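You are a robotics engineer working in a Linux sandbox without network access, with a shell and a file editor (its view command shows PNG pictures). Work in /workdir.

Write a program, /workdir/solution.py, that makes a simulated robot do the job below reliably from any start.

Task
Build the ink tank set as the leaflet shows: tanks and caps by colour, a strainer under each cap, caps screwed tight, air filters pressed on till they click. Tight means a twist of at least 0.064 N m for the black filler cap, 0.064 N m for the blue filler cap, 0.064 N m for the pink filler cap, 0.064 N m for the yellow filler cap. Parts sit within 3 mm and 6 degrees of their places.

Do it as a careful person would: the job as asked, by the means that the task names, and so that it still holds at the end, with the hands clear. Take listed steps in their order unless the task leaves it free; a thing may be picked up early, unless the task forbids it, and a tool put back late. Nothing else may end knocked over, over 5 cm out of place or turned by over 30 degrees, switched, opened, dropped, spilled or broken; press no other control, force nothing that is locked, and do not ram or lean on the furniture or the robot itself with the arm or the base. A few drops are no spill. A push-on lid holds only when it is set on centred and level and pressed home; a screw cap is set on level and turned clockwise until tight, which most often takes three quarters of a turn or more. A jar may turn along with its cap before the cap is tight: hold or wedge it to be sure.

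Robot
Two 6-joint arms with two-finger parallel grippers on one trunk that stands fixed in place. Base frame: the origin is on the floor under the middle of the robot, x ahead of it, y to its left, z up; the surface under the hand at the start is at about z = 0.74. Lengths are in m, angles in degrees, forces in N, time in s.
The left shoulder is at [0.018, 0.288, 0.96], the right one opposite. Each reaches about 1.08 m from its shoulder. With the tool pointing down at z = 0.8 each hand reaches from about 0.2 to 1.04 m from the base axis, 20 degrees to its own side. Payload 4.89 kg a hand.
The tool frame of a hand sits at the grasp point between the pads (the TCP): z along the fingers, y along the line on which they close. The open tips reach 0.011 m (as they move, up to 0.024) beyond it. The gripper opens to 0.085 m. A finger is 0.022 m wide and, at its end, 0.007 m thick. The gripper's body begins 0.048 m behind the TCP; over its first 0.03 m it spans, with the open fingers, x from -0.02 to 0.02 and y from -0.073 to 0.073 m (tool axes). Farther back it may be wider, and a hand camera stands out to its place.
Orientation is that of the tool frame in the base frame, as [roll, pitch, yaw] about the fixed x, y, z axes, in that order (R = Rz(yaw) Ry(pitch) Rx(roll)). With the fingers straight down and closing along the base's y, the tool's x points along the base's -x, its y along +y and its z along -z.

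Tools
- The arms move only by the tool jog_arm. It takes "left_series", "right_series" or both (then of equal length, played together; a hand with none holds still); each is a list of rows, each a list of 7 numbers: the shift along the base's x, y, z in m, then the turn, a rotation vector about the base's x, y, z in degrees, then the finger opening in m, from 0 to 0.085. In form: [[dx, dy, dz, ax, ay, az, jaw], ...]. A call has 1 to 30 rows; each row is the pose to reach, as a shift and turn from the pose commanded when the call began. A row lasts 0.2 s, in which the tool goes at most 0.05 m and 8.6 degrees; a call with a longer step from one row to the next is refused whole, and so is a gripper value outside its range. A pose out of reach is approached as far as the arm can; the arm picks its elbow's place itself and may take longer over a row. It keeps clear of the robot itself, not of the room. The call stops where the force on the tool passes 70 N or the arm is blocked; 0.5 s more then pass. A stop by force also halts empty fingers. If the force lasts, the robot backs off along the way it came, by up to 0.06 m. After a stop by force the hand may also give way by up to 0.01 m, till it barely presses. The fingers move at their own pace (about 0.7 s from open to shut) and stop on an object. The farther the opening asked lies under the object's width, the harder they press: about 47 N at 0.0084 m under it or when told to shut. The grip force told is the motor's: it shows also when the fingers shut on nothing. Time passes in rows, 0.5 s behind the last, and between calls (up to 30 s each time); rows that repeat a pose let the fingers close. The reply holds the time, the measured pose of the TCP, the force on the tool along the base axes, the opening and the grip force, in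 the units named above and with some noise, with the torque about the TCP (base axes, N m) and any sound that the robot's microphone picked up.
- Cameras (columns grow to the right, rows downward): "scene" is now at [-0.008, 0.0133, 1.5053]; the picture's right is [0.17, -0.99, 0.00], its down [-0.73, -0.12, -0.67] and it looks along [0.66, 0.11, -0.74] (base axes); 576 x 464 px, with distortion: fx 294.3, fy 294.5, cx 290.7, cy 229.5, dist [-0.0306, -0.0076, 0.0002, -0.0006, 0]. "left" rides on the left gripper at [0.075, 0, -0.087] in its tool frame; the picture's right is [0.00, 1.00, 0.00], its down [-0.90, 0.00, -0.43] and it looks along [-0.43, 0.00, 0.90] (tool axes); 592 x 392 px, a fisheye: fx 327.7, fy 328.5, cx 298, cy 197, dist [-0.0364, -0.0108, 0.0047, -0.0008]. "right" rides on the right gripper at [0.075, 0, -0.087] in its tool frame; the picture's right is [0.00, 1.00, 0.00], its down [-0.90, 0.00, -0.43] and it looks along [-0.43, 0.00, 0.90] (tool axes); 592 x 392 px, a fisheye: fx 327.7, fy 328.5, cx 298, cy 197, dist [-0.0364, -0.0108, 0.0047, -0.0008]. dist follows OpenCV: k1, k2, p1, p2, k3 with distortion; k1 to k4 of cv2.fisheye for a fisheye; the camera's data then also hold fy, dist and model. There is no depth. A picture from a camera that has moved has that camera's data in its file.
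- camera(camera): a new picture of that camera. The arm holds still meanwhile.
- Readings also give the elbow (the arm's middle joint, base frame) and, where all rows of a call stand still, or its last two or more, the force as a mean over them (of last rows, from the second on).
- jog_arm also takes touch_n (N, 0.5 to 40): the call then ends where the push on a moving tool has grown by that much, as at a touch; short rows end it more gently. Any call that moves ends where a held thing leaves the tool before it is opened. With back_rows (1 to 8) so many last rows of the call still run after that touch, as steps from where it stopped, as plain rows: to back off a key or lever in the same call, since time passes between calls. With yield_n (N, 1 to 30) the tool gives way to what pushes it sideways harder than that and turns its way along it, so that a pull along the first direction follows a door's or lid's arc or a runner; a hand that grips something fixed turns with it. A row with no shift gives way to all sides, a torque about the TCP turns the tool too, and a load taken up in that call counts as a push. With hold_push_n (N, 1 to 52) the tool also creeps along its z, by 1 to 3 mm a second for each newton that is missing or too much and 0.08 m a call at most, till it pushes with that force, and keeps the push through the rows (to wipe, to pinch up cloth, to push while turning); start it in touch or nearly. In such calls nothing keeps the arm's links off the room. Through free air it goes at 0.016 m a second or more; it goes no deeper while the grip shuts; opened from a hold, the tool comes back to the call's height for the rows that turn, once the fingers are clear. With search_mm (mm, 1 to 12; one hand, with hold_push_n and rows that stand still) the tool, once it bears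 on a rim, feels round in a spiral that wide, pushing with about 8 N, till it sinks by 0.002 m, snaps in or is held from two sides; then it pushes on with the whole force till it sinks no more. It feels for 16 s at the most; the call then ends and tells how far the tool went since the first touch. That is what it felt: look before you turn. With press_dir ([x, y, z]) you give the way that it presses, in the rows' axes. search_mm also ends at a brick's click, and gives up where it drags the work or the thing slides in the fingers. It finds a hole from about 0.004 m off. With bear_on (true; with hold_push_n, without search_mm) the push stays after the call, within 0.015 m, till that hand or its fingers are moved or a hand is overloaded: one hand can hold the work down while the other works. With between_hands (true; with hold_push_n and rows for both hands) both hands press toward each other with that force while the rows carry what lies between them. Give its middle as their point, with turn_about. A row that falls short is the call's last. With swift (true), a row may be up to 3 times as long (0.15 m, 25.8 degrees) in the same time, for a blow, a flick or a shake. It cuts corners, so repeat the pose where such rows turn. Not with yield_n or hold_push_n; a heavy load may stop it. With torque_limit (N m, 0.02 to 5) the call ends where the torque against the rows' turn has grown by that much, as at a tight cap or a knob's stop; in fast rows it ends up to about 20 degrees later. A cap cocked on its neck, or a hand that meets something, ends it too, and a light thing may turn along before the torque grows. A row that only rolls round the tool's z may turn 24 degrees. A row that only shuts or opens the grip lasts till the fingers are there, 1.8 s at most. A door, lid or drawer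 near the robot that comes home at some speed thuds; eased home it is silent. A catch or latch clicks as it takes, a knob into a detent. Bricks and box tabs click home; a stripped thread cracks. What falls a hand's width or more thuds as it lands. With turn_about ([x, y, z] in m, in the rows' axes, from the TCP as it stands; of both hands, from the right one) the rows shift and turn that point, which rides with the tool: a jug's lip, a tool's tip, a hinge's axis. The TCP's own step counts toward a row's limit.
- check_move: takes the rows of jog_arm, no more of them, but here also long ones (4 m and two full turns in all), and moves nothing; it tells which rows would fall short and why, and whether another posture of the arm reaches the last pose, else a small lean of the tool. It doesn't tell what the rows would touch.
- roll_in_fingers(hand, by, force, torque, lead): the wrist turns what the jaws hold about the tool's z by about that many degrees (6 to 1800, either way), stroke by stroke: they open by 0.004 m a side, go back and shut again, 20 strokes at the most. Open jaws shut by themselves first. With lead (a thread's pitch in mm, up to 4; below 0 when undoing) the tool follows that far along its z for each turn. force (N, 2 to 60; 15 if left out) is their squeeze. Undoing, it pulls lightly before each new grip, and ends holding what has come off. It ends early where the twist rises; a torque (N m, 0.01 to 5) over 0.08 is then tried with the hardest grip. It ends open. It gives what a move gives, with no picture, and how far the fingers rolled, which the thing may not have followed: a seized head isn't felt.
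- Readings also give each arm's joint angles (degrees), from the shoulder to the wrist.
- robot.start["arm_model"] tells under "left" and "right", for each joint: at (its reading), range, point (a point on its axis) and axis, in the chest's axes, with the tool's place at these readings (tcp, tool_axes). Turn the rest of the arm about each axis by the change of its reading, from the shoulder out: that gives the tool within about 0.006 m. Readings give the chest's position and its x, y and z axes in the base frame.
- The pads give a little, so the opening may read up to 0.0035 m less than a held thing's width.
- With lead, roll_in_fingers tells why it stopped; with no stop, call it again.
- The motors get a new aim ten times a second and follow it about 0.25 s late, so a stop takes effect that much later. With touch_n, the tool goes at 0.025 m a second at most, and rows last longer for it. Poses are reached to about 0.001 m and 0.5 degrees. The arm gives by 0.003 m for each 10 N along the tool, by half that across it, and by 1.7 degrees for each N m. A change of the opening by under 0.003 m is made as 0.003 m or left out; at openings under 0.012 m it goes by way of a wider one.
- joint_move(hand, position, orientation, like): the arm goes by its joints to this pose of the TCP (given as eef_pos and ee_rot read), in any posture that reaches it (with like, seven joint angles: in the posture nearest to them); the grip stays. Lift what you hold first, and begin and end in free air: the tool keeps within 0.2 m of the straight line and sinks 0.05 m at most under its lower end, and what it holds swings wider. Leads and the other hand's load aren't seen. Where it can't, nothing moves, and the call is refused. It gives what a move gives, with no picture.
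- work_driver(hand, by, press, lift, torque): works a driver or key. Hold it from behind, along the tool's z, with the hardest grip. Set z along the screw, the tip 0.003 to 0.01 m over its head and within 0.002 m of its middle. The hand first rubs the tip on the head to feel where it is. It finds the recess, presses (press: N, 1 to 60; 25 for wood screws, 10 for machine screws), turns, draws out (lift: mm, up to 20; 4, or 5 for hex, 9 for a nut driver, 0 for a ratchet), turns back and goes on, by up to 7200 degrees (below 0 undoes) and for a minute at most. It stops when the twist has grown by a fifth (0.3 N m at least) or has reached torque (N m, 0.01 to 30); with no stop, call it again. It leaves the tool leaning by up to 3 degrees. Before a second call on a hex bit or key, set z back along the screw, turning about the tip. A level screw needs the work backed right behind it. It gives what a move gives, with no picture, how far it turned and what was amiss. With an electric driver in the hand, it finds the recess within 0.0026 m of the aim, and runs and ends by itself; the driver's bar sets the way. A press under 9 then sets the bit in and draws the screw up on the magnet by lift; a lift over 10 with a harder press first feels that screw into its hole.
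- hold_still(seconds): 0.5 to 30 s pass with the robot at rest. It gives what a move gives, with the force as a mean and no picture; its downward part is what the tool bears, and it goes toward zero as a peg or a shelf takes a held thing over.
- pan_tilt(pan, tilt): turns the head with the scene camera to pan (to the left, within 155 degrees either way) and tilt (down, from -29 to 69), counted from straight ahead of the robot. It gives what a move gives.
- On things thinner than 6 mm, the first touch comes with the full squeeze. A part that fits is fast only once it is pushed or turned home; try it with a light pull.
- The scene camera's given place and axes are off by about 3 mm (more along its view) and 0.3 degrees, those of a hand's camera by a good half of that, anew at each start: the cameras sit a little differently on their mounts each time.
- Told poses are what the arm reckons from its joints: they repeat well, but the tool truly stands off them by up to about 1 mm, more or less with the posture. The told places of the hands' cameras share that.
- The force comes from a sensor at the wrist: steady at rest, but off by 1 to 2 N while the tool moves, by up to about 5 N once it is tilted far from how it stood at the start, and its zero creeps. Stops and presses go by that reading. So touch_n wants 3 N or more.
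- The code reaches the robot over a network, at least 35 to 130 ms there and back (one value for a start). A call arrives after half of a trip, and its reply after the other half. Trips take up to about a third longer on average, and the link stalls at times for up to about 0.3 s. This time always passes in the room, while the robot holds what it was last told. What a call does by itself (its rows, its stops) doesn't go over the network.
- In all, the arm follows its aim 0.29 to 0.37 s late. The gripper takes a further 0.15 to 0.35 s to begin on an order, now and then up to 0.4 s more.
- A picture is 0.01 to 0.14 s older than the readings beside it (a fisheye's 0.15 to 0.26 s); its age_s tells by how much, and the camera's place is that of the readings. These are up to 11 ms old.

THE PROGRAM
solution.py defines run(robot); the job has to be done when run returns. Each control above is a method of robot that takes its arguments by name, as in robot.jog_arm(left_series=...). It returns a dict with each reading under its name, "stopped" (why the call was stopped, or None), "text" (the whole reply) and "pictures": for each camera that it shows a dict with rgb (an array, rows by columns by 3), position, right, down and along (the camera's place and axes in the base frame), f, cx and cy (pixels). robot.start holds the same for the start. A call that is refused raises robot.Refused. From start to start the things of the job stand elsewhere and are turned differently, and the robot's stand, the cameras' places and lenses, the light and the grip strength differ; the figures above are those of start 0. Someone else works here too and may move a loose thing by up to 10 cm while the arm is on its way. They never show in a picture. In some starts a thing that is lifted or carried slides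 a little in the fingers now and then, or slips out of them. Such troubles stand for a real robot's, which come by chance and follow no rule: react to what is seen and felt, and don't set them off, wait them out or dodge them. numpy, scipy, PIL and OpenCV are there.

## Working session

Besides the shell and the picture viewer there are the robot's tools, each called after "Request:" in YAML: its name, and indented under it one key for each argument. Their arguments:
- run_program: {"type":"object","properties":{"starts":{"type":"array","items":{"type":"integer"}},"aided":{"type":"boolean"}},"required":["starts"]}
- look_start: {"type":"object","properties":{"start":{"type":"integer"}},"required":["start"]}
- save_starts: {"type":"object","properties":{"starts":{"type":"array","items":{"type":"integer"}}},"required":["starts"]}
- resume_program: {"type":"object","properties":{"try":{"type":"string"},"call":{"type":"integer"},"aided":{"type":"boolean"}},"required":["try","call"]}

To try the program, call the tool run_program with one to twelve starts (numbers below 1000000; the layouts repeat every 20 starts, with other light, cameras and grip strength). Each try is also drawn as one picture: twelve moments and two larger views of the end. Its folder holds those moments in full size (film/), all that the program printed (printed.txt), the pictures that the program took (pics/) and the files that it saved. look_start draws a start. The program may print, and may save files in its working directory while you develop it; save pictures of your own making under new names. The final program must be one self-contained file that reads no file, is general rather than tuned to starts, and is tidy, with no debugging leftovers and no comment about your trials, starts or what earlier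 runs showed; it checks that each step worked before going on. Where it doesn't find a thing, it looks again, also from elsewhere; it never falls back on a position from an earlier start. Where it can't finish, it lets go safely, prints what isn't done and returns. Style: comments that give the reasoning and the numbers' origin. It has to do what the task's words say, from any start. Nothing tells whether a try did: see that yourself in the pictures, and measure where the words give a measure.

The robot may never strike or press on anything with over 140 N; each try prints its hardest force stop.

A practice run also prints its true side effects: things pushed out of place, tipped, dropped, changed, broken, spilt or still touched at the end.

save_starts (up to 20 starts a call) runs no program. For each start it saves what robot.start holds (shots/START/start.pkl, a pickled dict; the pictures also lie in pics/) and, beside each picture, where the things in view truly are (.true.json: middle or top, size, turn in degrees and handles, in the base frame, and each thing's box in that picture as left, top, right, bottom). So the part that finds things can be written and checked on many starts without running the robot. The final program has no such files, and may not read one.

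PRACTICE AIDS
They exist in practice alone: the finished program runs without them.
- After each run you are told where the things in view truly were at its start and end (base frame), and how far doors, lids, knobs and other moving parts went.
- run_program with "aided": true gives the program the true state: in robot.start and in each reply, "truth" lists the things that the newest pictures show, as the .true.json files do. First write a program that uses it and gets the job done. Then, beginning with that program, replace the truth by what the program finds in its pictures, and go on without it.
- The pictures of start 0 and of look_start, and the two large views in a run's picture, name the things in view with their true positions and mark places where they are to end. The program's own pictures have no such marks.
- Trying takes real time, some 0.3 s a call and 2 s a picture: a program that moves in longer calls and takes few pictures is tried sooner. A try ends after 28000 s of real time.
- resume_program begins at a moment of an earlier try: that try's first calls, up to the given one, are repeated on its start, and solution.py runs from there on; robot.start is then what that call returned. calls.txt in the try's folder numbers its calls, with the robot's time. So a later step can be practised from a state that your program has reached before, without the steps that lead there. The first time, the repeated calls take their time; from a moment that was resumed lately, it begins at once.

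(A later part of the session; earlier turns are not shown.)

```bash
cd /workdir && cat dev.py exphead.py t_loc.py mont.py; ls; ls runs; cat exp9.py 2>/dev/null | head -120
```

```text
import glob, json, numpy as np, cv2
for f in sorted(glob.glob('/workdir/src/*.py')): exec(compile(open(f).read(),f,'exec'))
from lib import load
CAM=np.eye(4); _a=np.radians(25.46); CAM[:3,:3]=np.array([[0,1,0],[-np.cos(_a),0,-np.sin(_a)],[-np.sin(_a),0,np.cos(_a)]]).T; CAM[:3,3]=[0.075,0,-0.087]
def lv(png,mount=None,opening=0.085):
    v=View(load(png),mount,None,opening)
    if v.fisheye: v.tool=v.told@inv(CAM)
    return v
def draw(v,items,scale=4,crop=True,pad=14,gamma=1.0,others=()):
    im=cv2.resize((255*(np.clip(v.rgb,0,255)[:,:,::-1]/255)**gamma).astype(np.uint8),None,fx=scale,fy=scale,interpolation=cv2.INTER_CUBIC); A=[]
    for shape,pose in items:
        P,px,n,mix=expected_edges(v,shape,pose,others); o,s=find_edges(v,px,n,mix,2); A.append(px)
        for p,oo,ss in zip(px,o,s):
            cv2.circle(im,tuple(int(round(c)) for c in (p+0.5)*scale-0.5),1,(0,255,0) if abs(oo)<1 and ss>EDGE_CONTRAST else (0,0,255),-1)
    if crop and len(np.concatenate(A)):
        A=np.concatenate(A); lo=np.maximum((A.min(0)-pad)*scale,0).astype(int); hi=((A.max(0)+pad)*scale).astype(int)
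        im=im[lo[1]:hi[1],lo[0]:hi[0]]
    return im
def tile(ims,out,W=1800):
    rows=[];cur=[];w=0
    for i in ims:
        if w+i.shape[1]>W and cur: rows.append(cur);cur=[];w=0
        cur.append(i[:,:W]);w+=i.shape[1]
    rows.append(cur); H=[max(i.shape[0] for i in r) for r in rows]
    M=np.zeros((sum(H),max(sum(i.shape[1] for i in r) for r in rows),3),np.uint8);y=0
    for r,h in zip(rows,H):
        x=0
        for i in r: M[y:y+i.shape[0],x:x+i.shape[1]]=i;x+=i.shape[1]
        y+=h
    cv2.imwrite(out,M)
def P3(p): return '(%.1f %.1f %.1f) yaw %.2f lean %.2f'%(*(p[:3,3]*1000),yaw_of(p),lean_of(p))
np.set_printoptions(precision=2,suppress=True,linewidth=160)
def plane(v,pose,w,h,res=0.2,st=10):
    """picture of the plane z=0 of pose, x in w, y in h (mm)"""
    xs=np.arange(w[0],w[1],res); ys=np.arange(h[1],h[0],-res)
    P=carry(pose,np.stack(np.broadcast_arrays(xs[None,:],ys[:,None],0.0),-1)*MM)
    im=cv2.remap(v.rgb,v.pixels(P).astype(np.float32),None,cv2.INTER_CUBIC).clip(0,255).astype(np.uint8)[:,:,::-1].copy()
    for x in np.arange(np.ceil(w[0]/st)*st,w[1],st):
        for y in np.arange(np.ceil(h[0]/st)*st,h[1],st):
            cv2.circle(im,(int((x-w[0])/res),int((h[1]-y)/res)),1,(0,0,255) if x and y else(0,255,0),-1)
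    return im

def P3(p): return '(%.1f %.1f %.1f) yaw %.2f lean %.2f'%(*(p[:3,3]*1000),yaw_of(p),lean_of(p))
np.set_printoptions(precision=2,suppress=True,linewidth=160)
def say(h,tag,r):
    extra=[l for l in r['text'].split('\n') if not l.startswith(('left_','right_','chest','head','clock','left joints','right joints','truth'))]
    print(tag,'t',r['clock'],'pos',np.array(h.reading('eef_pos'))*1000,h.reading('ee_rot'),'F',h.force,'T',h.reading('ft_torque'),'w',h.width,h.reading('grasp_force'),[e[:400] for e in extra],[k for k in r if not k.startswith(('left_','right_','chest','head','clock','text','pictures','stopped','truth','left j','right j'))])
from dev import *
from t_search import tname,tpose
import time,sys
def report(b,T):
    out=[]
    for p in b.parts:
        tt=[tpose(t) for t in T if t['name']==tname(p)]
        if p.pose is None: out.append(p.name+' MISSING'); continue
        if not tt: continue
        t=min(tt,key=lambda t:norm(t[:3,3]-p.pose[:3,3])); e=norm(t[:3,3]-p.pose[:3,3])*1000; ey=0 if p.is_round else wrap(yaw_of(t)-yaw_of(p.pose))
        if (e>5 or abs(ey)>4) and not(p.kind=='filter' and e>20): out.append(f'{p.name} off {e:.1f} {ey:.1f} {P3(p.pose)}')
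    for t in T:
        if not any(p.pose is not None and norm(p.pose[:2,3]-tpose(t)[:2,3])<0.008 for p in b.parts): out.append('unseen '+t['name']+str(t['centre']))
    return out
if __name__=='__main__':
  from t_leaf import wire
  ims=[]
  for s in map(int,sys.argv[1:]):
    T=json.load(open(f'shots/{s%20}/pics/000_scene.true.json'))['things']
    F=sorted(glob.glob(f'runs/010_start{s}/pics/0[0-9][0-9]_*.png'))[3:]
    vs=[lv(f) for f in F]; b=Bench(); t0=time.time(); b.locate([vs[i] for i in(2,4,5,6)]); m=[p.name for p in b.missing()]
    if m: b.locate(vs)
    print(s,'%.1fs'%(time.time()-t0),m,report(b,T),P3(b.leaflet.pose) if b.leaflet.pose is not None else 0,flush=True)
    v=vs[4]; im=v.rgb.clip(0,255).astype(np.uint8)[:,:,::-1].copy()
    for p in b.known(): wire(v,p,p.pose,im,(0,0,255))
    ims.append(im)
  tile(ims,'v/m%s.png'%sys.argv[1],1800)
import sys, cv2, numpy as np
def mont(files, out, cols=2, scale=1.0):
    ims=[cv2.imread(f) for f in files]
    ims=[cv2.resize(i,None,fx=scale,fy=scale,interpolation=cv2.INTER_CUBIC) for i in ims]
    h=max(i.shape[0] for i in ims); w=max(i.shape[1] for i in ims)
    rows=(len(ims)+cols-1)//cols
    M=np.zeros((rows*h,cols*w,3),np.uint8)
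    for k,i in enumerate(ims):
        r,c=divmod(k,cols); M[r*h:r*h+i.shape[0],c*w:c*w+i.shape[1]]=i
        cv2.putText(M,files[k][-28:],(c*w+3,r*h+14),0,0.45,(0,255,255),1)
    cv2.imwrite(out,M)
if __name__=='__main__':
    mont(sys.argv[4:],sys.argv[1],int(sys.argv[2]),float(sys.argv[3]))
colstat.py
dev.py
exp1.py
exp2.py
exp3.py
exp4.py
exp5.py
exp6.py
exp7.py
exphead.py
fitdims.py
lib.py
mont.py
mv.py
pics
runs
shots
solution.py
src
start0
t_cal.py
t_dims.py
t_leaf.py
t_loc.py
t_search.py
v
002_start0
003_start0
004_start0
005_start0
006_start0
007_start0
008_start0
009_start0
010_start20
010_start21
010_start22
010_start23
010_start24
010_start25
010_start26
010_start27
010_start28
010_start29
```

View /workdir/start0/pics/000_scene.png

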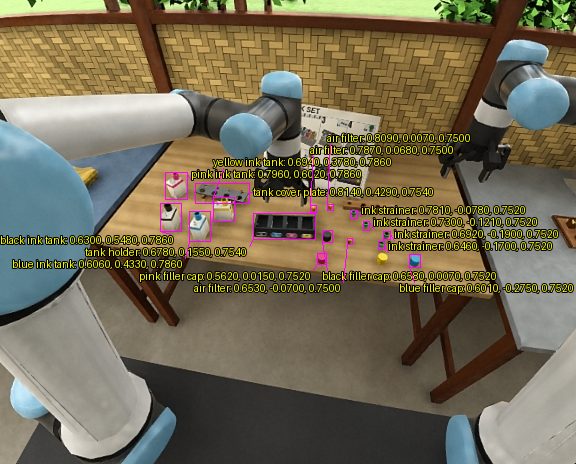

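```bash
cd /workdir && for i in 4 5 6 7; do echo "=== exp$i"; cat exp$i.py; done
```

```text
=== exp4
def raw(L,row,n=1,**k):
    return L.call('jog_arm',left_series=[[*[float(c)*(i+1)/n for c in row],L.jaw] for i in range(n)],**k)
def tz(L,n=4):
    return [L.call('hold_still',seconds=0.5)['left_ft_torque'][2] for _ in range(n)]
def run(robot):
    R=dict(robot.start); L=Hand(robot,'left',R)
    print('zero',tz(L,8))
    total=216
    for stroke in range(3):
        L.set_jaw(0.036)
        back=(135-L.reading('joint angles')[6]) if stroke else 250
        raw(L,[0,0,0,0,0,back/2],7); say(L,'back',raw(L,[0,0,0,0,0,back/2],7))
        say(L,'grip',L.set_jaw(0.022))
        for k in range(12):
            r=raw(L,[0,0,0,0,0,-20],5,hold_push_n=8,torque_limit=0.08); total+=20
            say(L,'turn %d'%total,r)
            if r['stopped']: break
        if r['stopped']: break
    print('held',tz(L))
    r=robot.camera(camera='left'); print([t for t in r.get('truth',[]) if 'cap' in t['name']])
    for k in range(14):
        r=raw(L,[0,0,0,0,0,-3],2,hold_push_n=15); say(L,'more',r)
    print('held',tz(L))
    L.look()
    say(L,'open',L.set_jaw(0.04))
    L.move(at_height(L.pose,0.90),rest=2); L.look()
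=== exp5
def run(robot):
    R=dict(robot.start); L=Hand(robot,'left',R); L.jaw=0.04; Rh=Hand(robot,'right',R)
    say(Rh,'park',Rh.move(tool_at([0.45,-0.55,1.05],0)))
    L.mount=nudged(np.eye(4),[-1.0,-0.4,2.2,-0.2,0.18,0])
    H=standing((0.687,0.156),-84)
    spots=[(0.787,0.068),(0.809,0.007),(0.653,-0.07),(0.661,-0.284)]
    for k,(ink,bx,xy) in enumerate(zip(INKS,BAYS,spots)):
        s=make_filter(); s.pose=standing(xy)
        g=shift(z=0.0105+tip_reach(0.017))@turn(z=6)@DOWN
        L.jaw=0.032
        say(L,'over',L.move(at_height(L.aim,0.92),at_height(s.pose@g,0.92),raised(s.pose@g,0.03),rest=2))
        if norm(L.pose[:2,3]-xy)>0.01: continue
        f=Fit([L.look()],s.shape,s.pose,ROUND_ON_TABLE); print('filter',f.score,f.step); s.pose=shift(*f.pose[:2,3],TABLE)
        say(L,'down',L.move(s.pose@g,pace=0.01)); print(P3(s.pose@g))
        say(L,'grip',L.set_jaw(0.010))
        L.move(at_height(L.aim,0.91))
        tank=make_tank(ink); tank.pose=H@shift(bx*MM,0,BAY_FLOOR*MM)
        tip=carry(tank.pose,[0,STUB_Y*MM,STUB_TOP*MM]); goal=shift(*tip)@g
        L.move(at_height(goal,0.91),raised(goal,0.012),rest=2)
        f=Fit([L.look()],s.shape,L.pose@inv(g),(3,1,2,1,5,0)); print(' held',f.score,f.count,f.step)
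        if k==2: goal=shift(0.0015,0)@goal
        if k==3: goal=shift(0,0.0025)@goal
        say(L,'align',L.move(raised(goal,0.004))); print(P3(goal))
        say(L,'on',L.move(raised(goal,-0.015),pace=0.001,touch_n=4))
        if k!=1:
            for n in (8,12,16,20):
                r=L.follow([L.aim]*5,hold_push_n=n); say(L,'push %d'%n,r)
                if 'click' in r['text']: break
        L.look()
        L.move(raised(L.pose,0.0))
        say(L,'open',L.set_jaw(0.028))
        L.move(at_height(L.aim,0.885),rest=2); L.look()
        L.set_jaw(0.0)
        say(L,'touch',L.move(at_height(L.aim,0.86),pace=0.001,touch_n=4))
        for n in (10,20,30,40,50):
            r=L.follow([L.aim]*5,hold_push_n=n); say(L,'tip %d'%n,r)
            if 'click' in r['text']: break
        L.jaw=0.03
        L.move(at_height(L.aim,0.90),rest=2); L.look()
=== exp6
def run(robot):
    R=dict(robot.start); L=Hand(robot,'left',R); L.jaw=0.04; Rh=Hand(robot,'right',R)
    Rh.move(tool_at([0.45,-0.55,1.05],0))
    L.mount=nudged(np.eye(4),[-1.6,-0.35,2.3,-0.23,0.32,-0.05])
    H=standing((0.687,0.156),-84)
    # views of a filter and of a stub from four sides at two heights
    for c,zs in (((0.653,-0.07),(0.80,0.87)),(carry(H,[0.026,0.018,0])[:2],(0.885,))):
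        for z in zs:
            for yaw in (-120,-60,0,60,120) if z!=0.87 else (120,0,-120):
                if z==0.80 and yaw==-120: L.move(at_height(L.aim,0.92),tool_at([*c,0.92],yaw))
                if z==0.885 and yaw==-120: L.move(at_height(L.aim,0.92),tool_at([*c,0.92],yaw))
                L.move(tool_at([*c,z],yaw),rest=2); L.look()
    s=make_filter(); s.pose=standing((0.653,-0.07))
    g=shift(z=0.0105+tip_reach(0.017))@turn(z=6)@DOWN
    L.jaw=0.032
    L.move(at_height(L.aim,0.92),at_height(s.pose@g,0.92),raised(s.pose@g,0.03),rest=2)
    f=Fit([L.look()],s.shape,s.pose,ROUND_ON_TABLE); print('filter',f.score,f.step); s.pose=shift(*f.pose[:2,3],TABLE)
    say(L,'down',L.move(s.pose@g,pace=0.01)); print(P3(s.pose@g))
    say(L,'grip',L.set_jaw(0.008))
    L.move(at_height(L.aim,0.91))
    tank=make_tank('pink'); tank.pose=H@shift(26*MM,0,BAY_FLOOR*MM)
    tip=carry(tank.pose,[0,STUB_Y*MM,STUB_TOP*MM]); goal=shift(*tip)@g
    L.move(at_height(goal,0.91),raised(goal,0.012),rest=2)
    f=Fit([L.look()],s.shape,L.pose@inv(g),(3,1,2,1,5,0)); print(' held',f.score,f.count,f.step); print(P3(goal))
    for dx,dy in [(0,0),(1,0),(2,0),(3,0),(-1,0),(-2,0),(-3,0),(0,1),(0,2),(0,3),(0,-1),(0,-2),(0,-3)]:
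        t=shift(dx*MM,dy*MM)@goal
        L.move(raised(t,0.003)); L.move(raised(t,-0.012),pace=0.001,touch_n=3); print(dx,dy,(L.pose[:3,3]-goal[:3,3])*1000,L.force)
        L.move(raised(t,0.003))
    for dx,dy in [(2,0),(-2,0),(0,2),(-2,-2)]:
        t=shift(dx*MM,dy*MM)@goal
        L.move(raised(t,0.003)); L.move(raised(t,-0.012),pace=0.001,touch_n=3); print(dx,dy,(L.pose[:3,3]-goal[:3,3])*1000,L.force)
        say(L,'search',L.follow([L.aim]*3,hold_push_n=8,search_mm=4)); print((L.pose[:3,3]-goal[:3,3])*1000)
        L.look()
        L.move(raised(L.pose,0.012),rest=2)
        f=Fit([L.look()],s.shape,L.pose@inv(g),(3,1,2,1,5,0)); print(' held',f.score,f.count,f.step)
=== exp7
def run(robot):
    R=dict(robot.start); L=Hand(robot,'left',R); Rh=Hand(robot,'right',R)
    def go(h,x,y,z,yaw=0,pitch=0):
        r=h.move(tool_at([x,y,z],yaw,pitch),rest=2)
        if r['stopped'] or 'reach' in r['text']: say(h,'go',r)
    go(L,0.56,0.55,1.06,0,-10); L.look()
    go(Rh,0.56,-0.25,1.06,0,-10); Rh.look()
    go(Rh,0.45,-0.55,1.08)
    robot.camera(camera='scene')
    go(L,0.56,0.12,1.06,0,-10); L.look()
    go(L,0.74,0.12,1.10,0,-22); L.look()
    go(L,0.74,0.55,1.10,0,-22); L.look()
    go(Rh,0.74,-0.25,1.10,0,-22); Rh.look()
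```

```bash
cd /workdir && cat exp3.py; cat t_cal.py; cat runs/005_start0/printed.txt | cut -c1-260 | head -60
```

```text
def raw(L,row,n=1,**k):
    return L.call('jog_arm',left_series=[[*[float(c)*(i+1)/n for c in row],L.jaw] for i in range(n)],**k)
def run(robot):
    R=dict(robot.start); L=Hand(robot,'left',R); L.jaw=0.045
    L.mount=nudged(np.eye(4),[-1.0,-0.4,2.2,-0.2,0.18,0])
    H=standing((0.6865,0.156),-84)
    L.move(at_height(L.pose,0.92))
    for ax in (0,1,2):
        out=[]
        for s in [1]*6+[-1]*6:
            row=[0]*6; row[ax]=0.0003*s; raw(L,row); out.append(np.array(L.reading('eef_pos'))*1000)
        print('axis',ax); print((np.array(out)-out[0]).T)
    spots={'black':(0.658,0.007),'blue':(0.601,-0.275),'pink':(0.562,0.015),'yellow':None}
    for ink,bx in zip(INKS,BAYS):
        s=make_cap(ink); L.jaw=0.045
        if spots[ink] is None:
            L.move(at_height(L.pose,0.92),tool_at([0.63,-0.15,0.92],6),rest=2); s.pose=search(L.look(),s)[0][2]; s.pose=standing(s.pose[:2,3])
        else: s.pose=standing(spots[ink])
        g=shift(z=0.0246-0.012+tip_reach(0.029))@turn(z=6)@DOWN
        L.move(at_height(L.pose,0.92),at_height(s.pose@g,0.92),raised(s.pose@g,0.03),rest=2)
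        f=Fit([L.look()],s.shape,s.pose,ROUND_ON_TABLE); print(ink,'cap',f.score,f.step); s.pose=shift(*f.pose[:2,3],TABLE)
        L.move(s.pose@g,pace=0.01)
        say(L,'grip',L.set_jaw(0.024))
        L.move(at_height(L.pose,0.92))
        tank=make_tank(ink); tank.pose=H@shift(bx*MM,0,BAY_FLOOR*MM)
        mouth=carry(tank.pose,[0,NECK_Y*MM,NECK_TOP*MM])
        g=turn(z=90)@g
        L.move(at_height(shift(*mouth)@g,0.92),raised(shift(*mouth)@g,0.022),rest=2)
        v=L.look()
        f=Fit([v],s.shape,L.pose@inv(g),(3,1,2,1,5,0)); print(' held',f.score,f.count,f.step)
        goal=shift(*mouth)@g; print(' mouth tcp',goal[:3,3]*1000, 'roll',L.roll(goal))
        say(L,'align',L.move(raised(goal,0.010)))
        say(L,'on',L.move(raised(goal,-0.02),pace=0.0012,touch_n=4))
        L.look()
        if ink=='black':
            for k in range(9):
                say(L,'turn',raw(L,[0,0,0,0,0,-24],3,hold_push_n=5,torque_limit=0.15))
            print([l for l in R['text'].split('\n')])
            L.look()
        if ink=='blue':
            say(L,'roll',L.call('roll_in_fingers',hand='left',by=720,lead=2.5,torque=0.1,force=20))
            L.look()
        if ink=='pink':
            say(L,'turn',raw(L,[0,0,0,0,0,-170],22,hold_push_n=8,torque_limit=0.12))
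            say(L,'turn',raw(L,[0,0,0,0,0,-80],10,hold_push_n=8,torque_limit=0.12))
            say(L,'still',L.call('hold_still',seconds=1))
        if ink=='yellow':
            say(L,'roll',L.call('roll_in_fingers',hand='left',by=720,lead=3,force=20))
            L.look()
        say(L,'open',L.set_jaw(0.04))
        L.move(at_height(L.pose,0.90),rest=2); L.look()
from dev import *
D='runs/009_start0/pics/%03d_left.png'
def mstr(m): return np.r_[m[:3,3]*1000,turn_between(np.eye(4),m)]
s=make_filter(); p=standing((0.653,-0.07))
for name,ids in (('all',[343,345,347,349,352,354,356,358]),('low',[343,345,347,349,352]),('low3',[343,347,352]),('3+1',[343,347,352,356]),('2+2',[345,352,354,358])):
    vs=[lv(D%i,opening=0.04) for i in ids]
    f=Fit(vs,s.shape,p,(6,6,0.3,0.1,0.1,0),mount_freedom=(1.7,1.7,2.5,.2,.2,.2))
    print(name,f.score,P3(f.pose),mstr(f.mount))
    if name=='all': M=f.mount
for i in [343,345,347,349,352,354,356,358]:
    v=lv(D%i,M,0.04); f=Fit([v],s.shape,p,ROUND_ON_TABLE); print(i,f.score,P3(f.pose),P3(v.tool))
H=standing((0.687,0.156),-84)
pin=[Cylinder(2.3,(76,83),None,at=(0,18)),Mark(2.3,(0,18,83),'white','label')]
neck=[Cylinder(11,(75,92),'pink',at=(0,-11)),Cylinder(10,(92,100),'green',at=(0,-11)),Mark(6.3,(0,-11,100),None)]
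T=H@shift(0.026,0,0.008); ims=[]
for i in [361,363,365,367,370]:
    v=lv(D%i,M,0.04); f=Fit([v],pin,T,(2,2,0.01,0,0,0),(5,3,2,2)); print(i,'pin',f.score,f.count,carry(f.pose,[0,0.018,0.083])*1000)
    ims.append(draw(v,[(pin,f.pose)],8))
    f=Fit([v],neck,T,(2,2,0.01,0,0,0),(5,3,2,2)); print(i,'   neck',f.score,f.count,carry(f.pose,[0,-0.011,0.092])*1000)
    h=make_holder()
    f=Fit([v],h.shape,H,ON_TABLE,others=[([Box((-102,102),(-28,28),(20,83),'x')],H)]); print(i,'      holder',f.score,f.count,P3(f.pose))
vs=[lv(D%i,M,0.04) for i in [361,363,365,367,370]]
f=Fit(vs,pin,T,(2,2,2,0,0,0),(5,3,2,2)); print('pin all',f.score,carry(f.pose,[0,0.018,0.083])*1000)
g=shift(z=0.0105+tip_reach(0.017))@turn(z=6)@DOWN
for i in (377,424,431,438,444):
    v=lv(D%i,M,0.017)
    for sh,n in ((s.shape,'all'),([s.shape[0],s.shape[2]],'top')):
        f=Fit([v],sh,v.tool@inv(g),(2,2,0.2,0.1,0.1,0)); print(i,n,f.score,f.count,f.step,carry(inv(v.tool)@f.pose,[0,0,0])*1000)
    ims.append(draw(v,[(s.shape,f.pose)],5))
tile(ims,'v/m.png')
up t 162.2 pos [690.1 155.3 919.8] [-179.9, 0.2, -174.2] F [ 0.5  0.7 -0.2] T [-0.09, 0.06, 0.0] w 0.0661 0.0 [] []
(686.0 156.1 740.1) yaw -83.91 lean 0.11 0.694331983805668
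over t 165.8 pos [695.7 104.3 855.1] [179.6, -0.4, -173.6] F [-0.8  0.5  1. ] T [-0.08, -0.15, 0.01] w 0.0 37.7 [] []
 expect 0.8470692739226385
touch t 169.0 pos [696.  104.4 847.2] [180.0, 0.0, -174.0] F [0.  1.1 0.9] T [-0.09, -0.04, 0.03] w 0.0 36.3 ["stopped in row 12 (left hand): the force on the tool changed by as much as was asked; the commanded pose now lies on the row's line, as far along as 
press t 171.0 pos [696.1 104.5 847.1] [-179.8, 0.2, -174.0] F [-2.7 -0.4 14.7] T [-0.04, 0.07, 0.05] w 0.0 37.4 [] []
off t 172.0 pos [694.8 105.6 869.6] [-179.8, -0.3, -174.0] F [ 0.3 -0.1  0.3] T [0.03, 0.04, 0.0] w 0.0 37.7 [] []
over t 173.6 pos [685.1 207.9 855.8] [179.8, -0.3, -174.0] F [-0.5  0.   0.3] T [0.01, -0.09, 0.03] w 0.0 37.9 [] []
 expect 0.8470809652784012
touch t 176.7 pos [685.1 207.8 847.3] [179.7, 0.1, -174.0] F [ 1.3 -0.4  1.4] T [0.05, 0.14, 0.01] w 0.0 38.2 ["stopped in row 12 (left hand): the force on the tool changed by as much as was asked; the commanded pose now lies on the row's line, as far along as
press t 178.7 pos [685.1 207.8 847.2] [179.7, 0.3, -174.0] F [ 0.5  0.8 13.4] T [0.04, 0.18, -0.02] w 0.0 37.2 [] []
off t 179.7 pos [684.2 208.6 870.5] [-179.7, -0.2, -174.0] F [-0.2  0.4 -0.2] T [-0.03, -0.06, 0.0] w 0.0 37.7 [] []
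over t 181.3 pos [695.9 104.4 855.3] [180.0, -0.3, -173.7] F [-0.5  0.4  0.5] T [-0.05, -0.11, 0.01] w 0.0 38.2 [] []
 expect 0.8470692739226385
touch t 184.5 pos [696.1 105.2 847.3] [180.0, -0.3, -173.7] F [-0.5  0.   1.7] T [0.01, -0.1, 0.02] w 0.0 37.3 ["stopped in row 12 (left hand): the force on the tool changed by as much as was asked; the commanded pose now lies on the row's line, as far along a
press t 186.5 pos [696.1 105.1 847.2] [180.0, 0.0, -173.6] F [-2.2  1.8 16.5] T [0.03, -0.06, 0.04] w 0.0 36.8 [] []
off t 187.5 pos [694.3 105.2 869.2] [180.0, 0.0, -174.1] F [ 0.4  0.1 -0.6] T [0.0, 0.04, 0.01] w 0.0 37.4 [] []
up t 189.5 pos [691.3 154.5 890.2] [180.0, 0.0, -174.1] F [-0.5 -0.3 -0.8] T [0.04, -0.08, 0.0] w 0.04 0.0 [] []
plate 0.5226824457593688 [-1.08 -1.    0.17  0.15  0.1  -0.45]
over t 193.0 pos [780.3 -78.1 807.3] [-179.9, 0.0, -174.1] F [0.9 0.6 1.7] T [-0.08, 0.1, 0.02] w 0.036 0.1 [] []
strainer 0.9466666666666667 [-1.21  0.2   0.04 -0.   -0.01  0.  ]
down t 194.5 pos [780.2 -77.3 782.7] [180.0, 0.0, -174.1] F [-0.4  0.6 -0.1] T [-0.08, -0.09, 0.04] w 0.036 0.1 [] []
grip t 196.3 pos [780.2 -77.5 782.6] [-179.9, 0.0, -173.6] F [-0.6  0.8  0. ] T [-0.11, -0.11, 0.03] w 0.0203 18.2 [] []
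lift t 198.1 pos [779.6 -77.4 910.3] [-180.0, 0.0, -173.6] F [ 0.   0.7 -0.6] T [-0.08, -0.02, -0.01] w 0.0203 18.3 [] []
 held 0.859375 64 [-0.34  0.69  0.24 -0.18 -1.63  0.  ]
carry t 201.3 pos [667.6 233.1 894.6] [179.9, 0.0, -174.1] F [ 0.3 -0.5  0.5] T [0.07, 0.01, 0.0] w 0.0203 18.5 [] []
 held 0.765625 64 [-0.63  0.72  0.27 -0.24 -1.55  0.  ]
 neck 0.6764705882352942 68 [-0.21  0.56 -0.   -0.    0.   -0.  ]
 expect [667.51 232.76 865.61]
align t 202.4 pos [666.9 231.6 886.3] [179.9, 0.0, -174.1] F [ 0.2  0.1 -0.2] T [-0.01, 0.0, 0.0] w 0.0203 18.1 [] []
in t 207.1 pos [667.7 233.1 865.6] [179.9, 0.0, -174.1] F [0.  0.  1.7] T [-0.11, -0.04, -0.01] w 0.0203 18.2 ["stopped in row 20 (left hand): the force on the tool changed by as much as was asked; the commanded pose now lies on the row's line, as far along as
still t 208.2 pos [667.7 233.2 865.7] [179.9, 0.0, -174.1] F [0.2 0.4 1.4] T [-0.11, -0.01, -0.01] w 0.0203 18.3 [] []
open t 210.0 pos [667.7 233.2 865.7] [179.9, 0.0, -174.1] F [0.3 0.4 1.3] T [-0.07, 0.0, 0.0] w 0.0301 0.1 [] []
up t 211.4 pos [667.6 233.1 889.9] [179.9, 0.0, -174.1] F [-0.5  0.8 -0.4] T [-0.1, -0.12, -0.02] w 0.0301 0.1 [] []
 seated 1.0 [-1.55  0.55  1.71 -0.22 -0.68  0.  ]
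over t 215.1 pos [ 730.4 -121.5  807.5] [-179.9, -0.1, -174.1] F [ 0.4 -0.2  0.8] T [0.03, 0.02, 0.0] w 0.036 0.1 [] []
strainer 0.9466666666666667 [-1.22 -0.12  0.05  0.   -0.01  0.  ]
down t 216.7 pos [ 728.8 -120.8  782.4] [-179.9, -0.1, -174.1] F [0.2 0.5 0.2] T [-0.06, -0.02, 0.01] w 0.036 0.0 [] []
grip t 219.2 pos [ 728.9 -120.8  782.4] [-179.9, -0.1, -174.1] F [0.  0.4 0.6] T [-0.04, -0.04, 0.01] w 0.02 18.2 [] []
lift t 221.0 pos [ 728.6 -120.7  910.3] [-179.9, -0.1, -174.1] F [ 0.8 -0.1 -0.2] T [0.01, 0.08, 0.02] w 0.02 17.9 [] []
 held 0.8571428571428571 63 [-0.2   0.91  0.9  -0.25 -2.16  0.  ]
carry t 223.9 pos [672.8 180.8 894.5] [179.9, 0.0, -173.7] F [-0.3  0.3  0.8] T [-0.03, -0.09, 0.02] w 0.02 18.3 [] []
 held 0.6190476190476191 63 [-0.23  0.87  0.99 -0.31 -1.84  0.  ]
 neck 0.9375 96 [-0.18  0.05  0.    0.    0.   -0.  ]
 expect [672.52 180.97 865.61]
align t 225.1 pos [671.9 181.5 886.7] [179.9, 0.0, -174.2] F [-0.5  0.7  0.1] T [-0.08, -0.1, 0.01] w 0.02 17.9 [] []
in t 230.1 pos [672.7 180.3 865.2] [179.9, 0.0, -174.2] F [-0.5 -0.1  1.5] T [0.03, -0.12, 0.02] w 0.02 18.1 ["stopped in row 21 (left hand): the force on the tool changed by as much as was asked; the commanded pose now lies on the row's line, as far along as 
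still t 231.2 pos [672.7 180.2 865.2] [179.9, 0.0, -174.2] F [-0.8 -0.3  0.8] T [0.05, -0.12, 0.01] w 0.02 17.7 [] []
open t 233.1 pos [672.7 180.2 865.2] [179.9, 0.0, -173.7] F [-0.8 -0.2  0.4] T [0.04, -0.14, 0.02] w 0.0304 0.1 [] []
up t 234.4 pos [672.5 180.3 889.9] [179.9, 0.0, -173.7] F [ 0.5  0.3 -0.8] T [-0.04, 0.04, -0.02] w 0.0304 0.1 [] []
 seated 0.5666666666666667 [-0.19  0.58  0.42 -0.21 -0.01  0.  ]
over t 238.4 pos [ 692.2 -189.9  807.6] [-179.7, 0.1, -174.1] F [0.7 0.2 0. ] T [-0.05, 0.08, -0.01] w 0.0364 0.0 [] []
strainer 0.8947368421052632 [-0.88  0.82  0.04 -0.   -0.01  0.  ]
down t 239.9 pos [ 690.6 -188.6  782.4] [179.8, 0.0, -174.1] F [ 0.1 -1.   0.2] T [0.17, -0.02, 0.0] w 0.0364 0.1 [] []
grip t 241.7 pos [ 690.6 -188.8  782.8] [179.9, 0.0, -174.1] F [ 0.4 -0.9  0.1] T [0.15, 0.02, 0.01] w 0.0203 17.8 [] []
lift t 243.5 pos [ 691.2 -188.6  909.9] [179.9, 0.0, -174.1] F [0.5 0.7 0.2] T [-0.1, 0.04, -0.01] w 0.0203 17.9 [] []
 held 0.828125 64 [-0.04  0.85  0.9  -0.3  -2.24  0.  ]
carry t 246.7 pos [678.  128.7 894. ] [179.9, 0.0, -174.2] F [0.1 0.3 0.7] T [-0.05, -0.01, 0.02] w 0.0203 18.2 [] []
 held 0.75 64 [ 0.12  0.84  0.69 -0.29 -1.89  0.  ]
 neck 0.9479166666666666 96 [-0.03  0.18  0.02 -0.    0.   -0.  ]
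```

```bash
cd /workdir && cat exp1.py exp2.py; cat runs/005_start0/calls.txt | head -50 | cut -c1-200; cat lib.py | head -40; cat t_search.py | head -30
```

```text
def P3(p): return '(%.1f %.1f %.1f) yaw %.2f lean %.2f'%(*(p[:3,3]*1000),yaw_of(p),lean_of(p))
np.set_printoptions(precision=2,suppress=True,linewidth=160)
def say(h,tag,r):
    extra=[l for l in r['text'].split('\n') if not l.startswith(('left_','right_','chest','head','clock','left joints','right joints','truth'))]
    print(tag,'t',r['clock'],'pos',np.array(h.reading('eef_pos'))*1000,h.reading('ee_rot'),'F',h.force,'T',h.reading('ft_torque'),'w',h.width,h.reading('grasp_force'),'stop',r['stopped'],[e[:300] for e in extra])
def tp(t):
    p=standing(t['centre'],t['yaw'],t['foot_top_z'][0])
    return p@shift(0,0.009) if 'holder' in t['name'] else p
def run(robot):
    R=dict(robot.start); L=Hand(robot,'left',R); Rh=Hand(robot,'right',R)
    T={t['name']:t for t in robot.start['truth']}
    holder=make_holder(); holder.pose=tp(T['tank holder'])
    c=holder.pose[:3,3]; vs=[]
    for yaw,z,b in ((-90,0.93,0.0),(0,0.88,0.02),(90,0.90,0.02)):
        t=tool_at([c[0],c[1],z],yaw)@shift(-b); say(L,'cal',L.move(t,rest=2)); vs.append(L.look())
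    f=Fit(vs,holder.shape,holder.pose,(6,6,0.5,0.1,0.1,3),mount_freedom=(1.7,1.7,2.5,.2,.2,.2))
    L.mount=f.mount; holder.pose=f.pose; print('cal',f.score,P3(f.pose),f.mount[:3,3]*1000,turn_between(np.eye(4),f.mount))
    placed=[]
    for ink,bx in zip(INKS,BAYS):
        tank=make_tank(ink); tank.pose=tp(T[ink+' ink tank'])
        seat=holder.pose@shift(bx*MM,0,BAY_FLOOR*MM)
        grips=[shift(z=0.063)@turn(z=a)@DOWN for a in(0,180)]
        g=min(grips,key=lambda g:max(abs(L.roll(tank.pose@g)),abs(L.roll(seat@g))))
        L.jaw=0.075
        say(L,'over',L.move(at_height(L.pose,0.93),at_height(tank.pose@g,0.93),at_height(tank.pose@g,0.865),rest=2))
        f=Fit([L.look()],tank.shape,tank.pose,ON_TABLE); print(ink,f.score,P3(f.pose),f.step); tank.pose=f.pose
        say(L,'down',L.move(at_height(tank.pose@g,0.86),tank.pose@g,pace=0.02))
        say(L,'grip',L.set_jaw(0.05))
        say(L,'lift',L.move(at_height(L.pose,0.93),rest=2))
        held=inv(g)
        f=Fit([L.look()],tank.shape,L.pose@held,(3,1,2,1,5,1)); print(' held',f.score,f.step)
        say(L,'carry',L.move(at_height(seat@g,0.93),raised(seat@g,0.034),rest=2))
        v=L.look()
        f=Fit([v],tank.shape,L.pose@held,(3,1,2,1,5,1)); print(' held',f.score,f.step); held=inv(L.pose)@f.pose
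        f=Fit([v],holder.shape,holder.pose,(1,1,0.2,0.1,0.1,0.3),others=[(tank.shape,f.pose)]+placed); print(' holder',f.score,f.count,f.step)
        seat=f.pose@shift(bx*MM,0,BAY_FLOOR*MM)
        goal=seat@inv(held)
        say(L,'align',L.move(raised(goal,0.030))); print(P3(raised(goal,0.03)))
        say(L,'in',L.move(raised(goal,0.004),pace=0.002,touch_n=5,rest=2))
        if L.pose[2,3]<goal[2,3]+0.01:
            say(L,'seat',L.move(raised(goal,-0.004),pace=0.0007,touch_n=4))
            say(L,'still',L.call('hold_still',seconds=0.5))
        else:
            say(L,'search',L.follow([L.pose]*3,hold_push_n=6,search_mm=3))
        say(L,'open',L.set_jaw(0.066))
        say(L,'up',L.move(at_height(L.pose,0.89),rest=2))
        f=Fit([L.look()],tank.shape,seat,(2,2,2,1,1,2),others=[(holder.shape,holder.pose)]+placed); print(' seated',f.score,f.step)
        placed.append((tank.shape,f.pose))
    plate=make_plate(); plate.pose=tp(T['tank cover plate'])
    seat=holder.pose@shift(0,0,(BAY_FLOOR+SHOULDER)*MM)
    grips=[shift(z=tip_reach(0.055)-0.002)@turn(z=a)@DOWN for a in(0,180)]
    g=min(grips,key=lambda g:max(abs(L.roll(plate.pose@g)),abs(L.roll(seat@g))))
    L.jaw=0.07
    say(L,'over',L.move(at_height(L.pose,0.93),at_height(plate.pose@g,0.93),at_height(plate.pose@g,0.84),rest=2))
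    f=Fit([L.look()],plate.shape,plate.pose,ON_TABLE); print('plate',f.score,P3(f.pose),f.step); plate.pose=f.pose
    say(L,'down',L.move(at_height(plate.pose@g,0.83),plate.pose@g,pace=0.02))
    say(L,'grip',L.set_jaw(0.049))
    say(L,'lift',L.move(at_height(L.pose,0.90),rest=2))
    held=inv(g)
    f=Fit([L.look()],plate.shape,L.pose@held,(3,1,2,1,5,1)); print(' held',f.score,f.step)
    say(L,'carry',L.move(at_height(seat@g,0.90),raised(seat@g,0.034),rest=2))
    v=L.look()
    f=Fit([v],plate.shape,L.pose@held,(3,1,2,1,5,1)); print(' held',f.score,f.step); held=inv(L.pose)@f.pose
    goal=seat@inv(held)
    say(L,'align',L.move(raised(goal,0.028)))
    say(L,'in',L.move(raised(goal,-0.002),pace=0.001,touch_n=5,rest=2))
    L.look()
    say(L,'open',L.set_jaw(0.066))
    say(L,'up',L.move(at_height(L.pose,0.92),rest=2))
    f=Fit([L.look()],plate.shape,seat,(2,2,5,3,3,2),others=placed); print(' seated',f.score,f.step)
    say(L,'side',L.move(tool_at([c[0],c[1],0.88],6,0)@shift(-0.02),rest=2)); L.look()
    say(L,'side',L.move(tool_at([c[0]+0.01,c[1],0.885],6,30),rest=2)); L.look()
def run(robot):
    R=dict(robot.start); L=Hand(robot,'left',R)
    L.mount=nudged(np.eye(4),[-1.0,-0.4,2.2,-0.2,0.18,0])
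    holder=make_holder(); holder.pose=standing((0.678,0.155),-84)@shift(0,0.009)
    L.jaw=0.066
    say(L,'up',L.move(at_height(L.pose,0.92),tool_at([0.69,0.155,0.92],6),rest=2))
    f=Fit([L.look()],holder.shape,holder.pose,ON_TABLE); holder.pose=f.pose; print(P3(f.pose),f.score)
    H=holder.pose
    L.set_jaw(0.0)
    top=(BAY_FLOOR+SHOULDER+PLATE_THICK)*MM
    for x in (52,-52,52):
        g=H@shift(x*MM,0.004,top+tip_reach(0))@turn(z=90)@DOWN
        say(L,'over',L.move(raised(g,0.03),raised(g,0.008)))
        print(' expect',g[2,3])
        say(L,'touch',L.move(raised(g,-0.003),pace=0.001,touch_n=4))
        say(L,'press',L.follow([L.pose]*6,hold_push_n=15))
        say(L,'off',L.move(raised(g,0.03)))
    L.jaw=0.04
    say(L,'up',L.move(tool_at([0.69,0.155,0.89],6),rest=4))
    v=L.look(); plate=make_plate()
    f=Fit([v],plate.shape,H@shift(0,0,(BAY_FLOOR+SHOULDER)*MM),(2,2,5,3,3,2)); print('plate',f.score,f.step)
    spots=[(0.781,-0.078),(0.73,-0.121),(0.692,-0.19),(0.646,-0.17)]
    for ink,bx,xy in zip(INKS,BAYS,spots):
        s=make_strainer(); s.pose=standing(xy)
        g=shift(z=0.0185+tip_reach(0.02))@turn(z=6)@DOWN
        L.jaw=0.036
        say(L,'over',L.move(at_height(L.pose,0.92),at_height(s.pose@g,0.92),raised(s.pose@g,0.025),rest=2))
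        f=Fit([L.look()],s.shape,s.pose,ROUND_ON_TABLE); print('strainer',f.score,f.step); s.pose=shift(*f.pose[:2,3],TABLE)
        say(L,'down',L.move(s.pose@g,pace=0.01))
        say(L,'grip',L.set_jaw(0.016))
        say(L,'lift',L.move(at_height(L.pose,0.91),rest=2))
        f=Fit([L.look()],s.shape,L.pose@inv(g),(3,1,2,1,5,0)); print(' held',f.score,f.count,f.step)
        tank=make_tank(ink); tank.pose=H@shift(bx*MM,0,BAY_FLOOR*MM)
        mouth=carry(tank.pose,[0,NECK_Y*MM,NECK_TOP*MM])
        say(L,'carry',L.move(at_height(shift(*mouth)@g,0.91),raised(shift(*mouth)@g,0.012),rest=2))
        v=L.look()
        f=Fit([v],s.shape,L.pose@inv(g),(3,1,2,1,5,0)); print(' held',f.score,f.count,f.step)
        f=Fit([v],tank.shape[2:5],tank.pose,(2,2,0.3,0.1,0.1,0.1),others=[(s.shape,L.pose@inv(g))]); print(' neck',f.score,f.count,f.step)
        mouth=carry(f.pose,[0,NECK_Y*MM,NECK_TOP*MM]); goal=raised(shift(*mouth)@g,-COLLAR*MM); print(' expect',goal[:3,3]*1000)
        say(L,'align',L.move(raised(goal,0.021)))
        say(L,'in',L.move(raised(goal,-0.003),pace=0.0012,touch_n=4))
        say(L,'still',L.call('hold_still',seconds=0.5))
        say(L,'open',L.set_jaw(0.03))
        say(L,'up',L.move(at_height(L.pose,0.89),rest=2))
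        f=Fit([L.look()],s.shape[:1],goal@inv(g),(2,2,2,2,2,0)); print(' seated',f.score,f.step)
1 3.6 s jog_arm
2 3.7 s camera
3 7.3 s jog_arm
4 7.4 s camera
5 11.1 s jog_arm
6 11.2 s camera
7 14.9 s jog_arm
8 15.0 s camera
9 16.6 s jog_arm
10 19.3 s jog_arm
11 21.1 s jog_arm
12 21.2 s camera
13 26.3 s jog_arm
14 28.3 s jog_arm
15 28.4 s camera
16 29.5 s jog_arm
17 33.5 s jog_arm
18 35.1 s jog_arm
19 36.3 s hold_still
20 38.1 s jog_arm
21 39.7 s jog_arm
22 39.8 s camera
23 44.8 s jog_arm
24 46.8 s jog_arm
25 46.9 s camera
26 48.6 s jog_arm
27 51.1 s jog_arm
28 52.9 s jog_arm
29 53.0 s camera
30 58.0 s jog_arm
31 59.8 s jog_arm
32 60.0 s camera
33 61.0 s jog_arm
34 65.0 s jog_arm
35 66.5 s jog_arm
36 67.6 s hold_still
37 69.5 s jog_arm
38 71.1 s jog_arm
39 71.2 s camera
40 76.2 s jog_arm
41 77.6 s jog_arm
42 77.8 s camera
43 79.4 s jog_arm
44 81.4 s jog_arm
45 83.2 s jog_arm
46 83.3 s camera
47 88.3 s jog_arm
48 89.5 s jog_arm
49 89.7 s camera
50 90.8 s jog_arm
import numpy as np, cv2, json, pickle
from scipy.spatial.transform import Rotation as Rot
def load(png):
    p=json.load(open(png.replace('.png','.json')))
    p={k:(np.array(v) if isinstance(v,list) else v) for k,v in p.items()}
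    p['rgb']=cv2.imread(png)[:,:,::-1].copy()
    return p
def project(p,P):
    P=np.asarray(P,float); d=P-p['position']
    x,y,z=d@p['right'],d@p['down'],d@p['along']; k=p['dist']
    if p['model']=='fisheye':
        r=np.hypot(x,y); t=np.arctan2(r,z); t2=t*t
        s=t*(1+t2*(k[0]+t2*(k[1]+t2*(k[2]+t2*k[3]))))/np.maximum(r,1e-9)
        u,v=x*s,y*s
    else:
        a,b=x/z,y/z; r2=a*a+b*b; s=1+r2*(k[0]+r2*(k[1]+r2*k[4]))
        u=a*s+2*k[2]*a*b+k[3]*(r2+2*a*a); v=b*s+k[2]*(r2+2*b*b)+2*k[3]*a*b
    return np.stack([p['cx']+p['f']*u,p['cy']+p['fy']*v],-1)
def rays(p,uv):
    uv=np.asarray(uv,float); K=np.array([[p['f'],0,p['cx']],[0,p['fy'],p['cy']],[0,0,1]])
    q=uv.reshape(-1,1,2)
    if p['model']=='fisheye': n=cv2.fisheye.undistortPoints(q,K,np.array(p['dist'],float))
    else: n=cv2.undistortPoints(q,K,np.array(p['dist'],float))
    n=n.reshape(uv.shape)
    d=n[...,:1]*p['right']+n[...,1:]*p['down']+p['along']
    return d/np.linalg.norm(d,axis=-1,keepdims=True)
def onplane(p,uv,z):
    d=rays(p,uv); return p['position']+d*((z-p['position'][2])/d[...,2:])
def ortho(p,c,z,half,res,yaw=0):
    n=int(round(2*half/res)); g=(np.arange(n)-(n-1)/2)*res
    a=np.radians(yaw); ex=np.array([np.cos(a),np.sin(a),0]); ey=np.array([-np.sin(a),np.cos(a),0])
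    P=np.array([c[0],c[1],z])+g[None,:,None]*ex-g[:,None,None]*ey
    uv=project(p,P).astype(np.float32)
    return cv2.remap(p['rgb'],uv[...,0],uv[...,1],cv2.INTER_CUBIC)
def grid(im,half,res,st=0.01):
    im=im[:,:,::-1].copy(); n=im.shape[0]
    for k in np.arange(-int(half/st),int(half/st)+1):
        x=int(round(n/2+k*st/res))
        for j in np.arange(-int(half/st),int(half/st)+1):
            cv2.circle(im,(x,int(round(n/2+j*st/res))),1,(0,0,255) if (k and j) else (0,255,0),-1)
from dev import *
import time,sys
NAME={'holder':'tank holder','cover plate':'tank cover plate','strainer':'ink strainer','air filter':'air filter'}
def tname(p): return NAME.get(p.name) or p.name.replace(' tank',' ink tank').replace(' cap',' filler cap')
def tpose(t):
    p=standing(t['centre'],t['yaw'],t['foot_top_z'][0])
    return p@shift(0,0.009) if 'holder' in t['name'] else p
if __name__=='__main__':
  parts=[make_holder(),make_plate(),*map(make_tank,INKS),*map(make_cap,INKS),make_strainer(),make_filter()]
  import collections; good=collections.defaultdict(list); bad=collections.defaultdict(list)
  for s in range(20):
    T=json.load(open(f'shots/{s}/pics/000_scene.true.json'))['things']
    for cam in('left','right'):
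        v=lv(f'shots/{s}/pics/000_{cam}.png'); t0=time.time()
        for p in parts:
            F=search(v,p); tt=[tpose(t) for t in T if t['name']==tname(p)]
            if not tt: continue
            for t in tt:
                vis=v.shows(carry(t,p.corners)).mean()
                m=[f for f in F if norm(f[2][:2,3]-t[:2,3])<0.012 and (p.is_round or abs(wrap(yaw_of(f[2])-yaw_of(t)))<8)]
                if m: good[p.name].append((m[0][0],m[0][1],1000*norm(m[0][2][:2,3]-t[:2,3])))
                elif vis>0.9: print('miss',s,cam,p.name,P3(t),[(round(f[0],2),round(f[1],2),P3(f[2])) for f in F if norm(f[2][:2,3]-t[:2,3])<0.05])
            for f in F:
                if not any(norm(f[2][:2,3]-t[:2,3])<0.012 for t in tt): bad[p.name].append((round(f[0],2),round(f[1],2),s,cam,(f[2][:2,3]*1000).round().tolist()))
    print(s,time.time()-t0,flush=True) if s==0 else 0
  for k in good:
    g=np.array(good[k]); print(k,len(g),'pct5',np.percentile(g,5,0),'med',np.median(g,0),'max',g.max(0))
    print('   bad',sorted(bad[k],key=lambda b:-b[0]*b[1])[:4] if k!='air filter' else sorted(bad[k],key=lambda b:-b[0]*b[1])[22:34])
```

```bash
cd /workdir && python3 mont.py v/m.png 3 1.0 runs/010_start2{0,1,2,3,4,5}/pics/*_scene.png 2>/dev/null; ls runs/010_start20/pics; python3 mont.py v/m.png 3 1.0 $(ls runs/010_start20/pics/*.png | tail -7)
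```

```text
000_left.json
000_left.png
000_right.json
000_right.png
000_scene.json
000_scene.png
002_left.json
002_left.png
005_right.json
005_right.png
007_scene.json
007_scene.png
009_left.json
009_left.png
012_left.json
012_left.png
014_left.json
014_left.png
017_right.json
017_right.png
```

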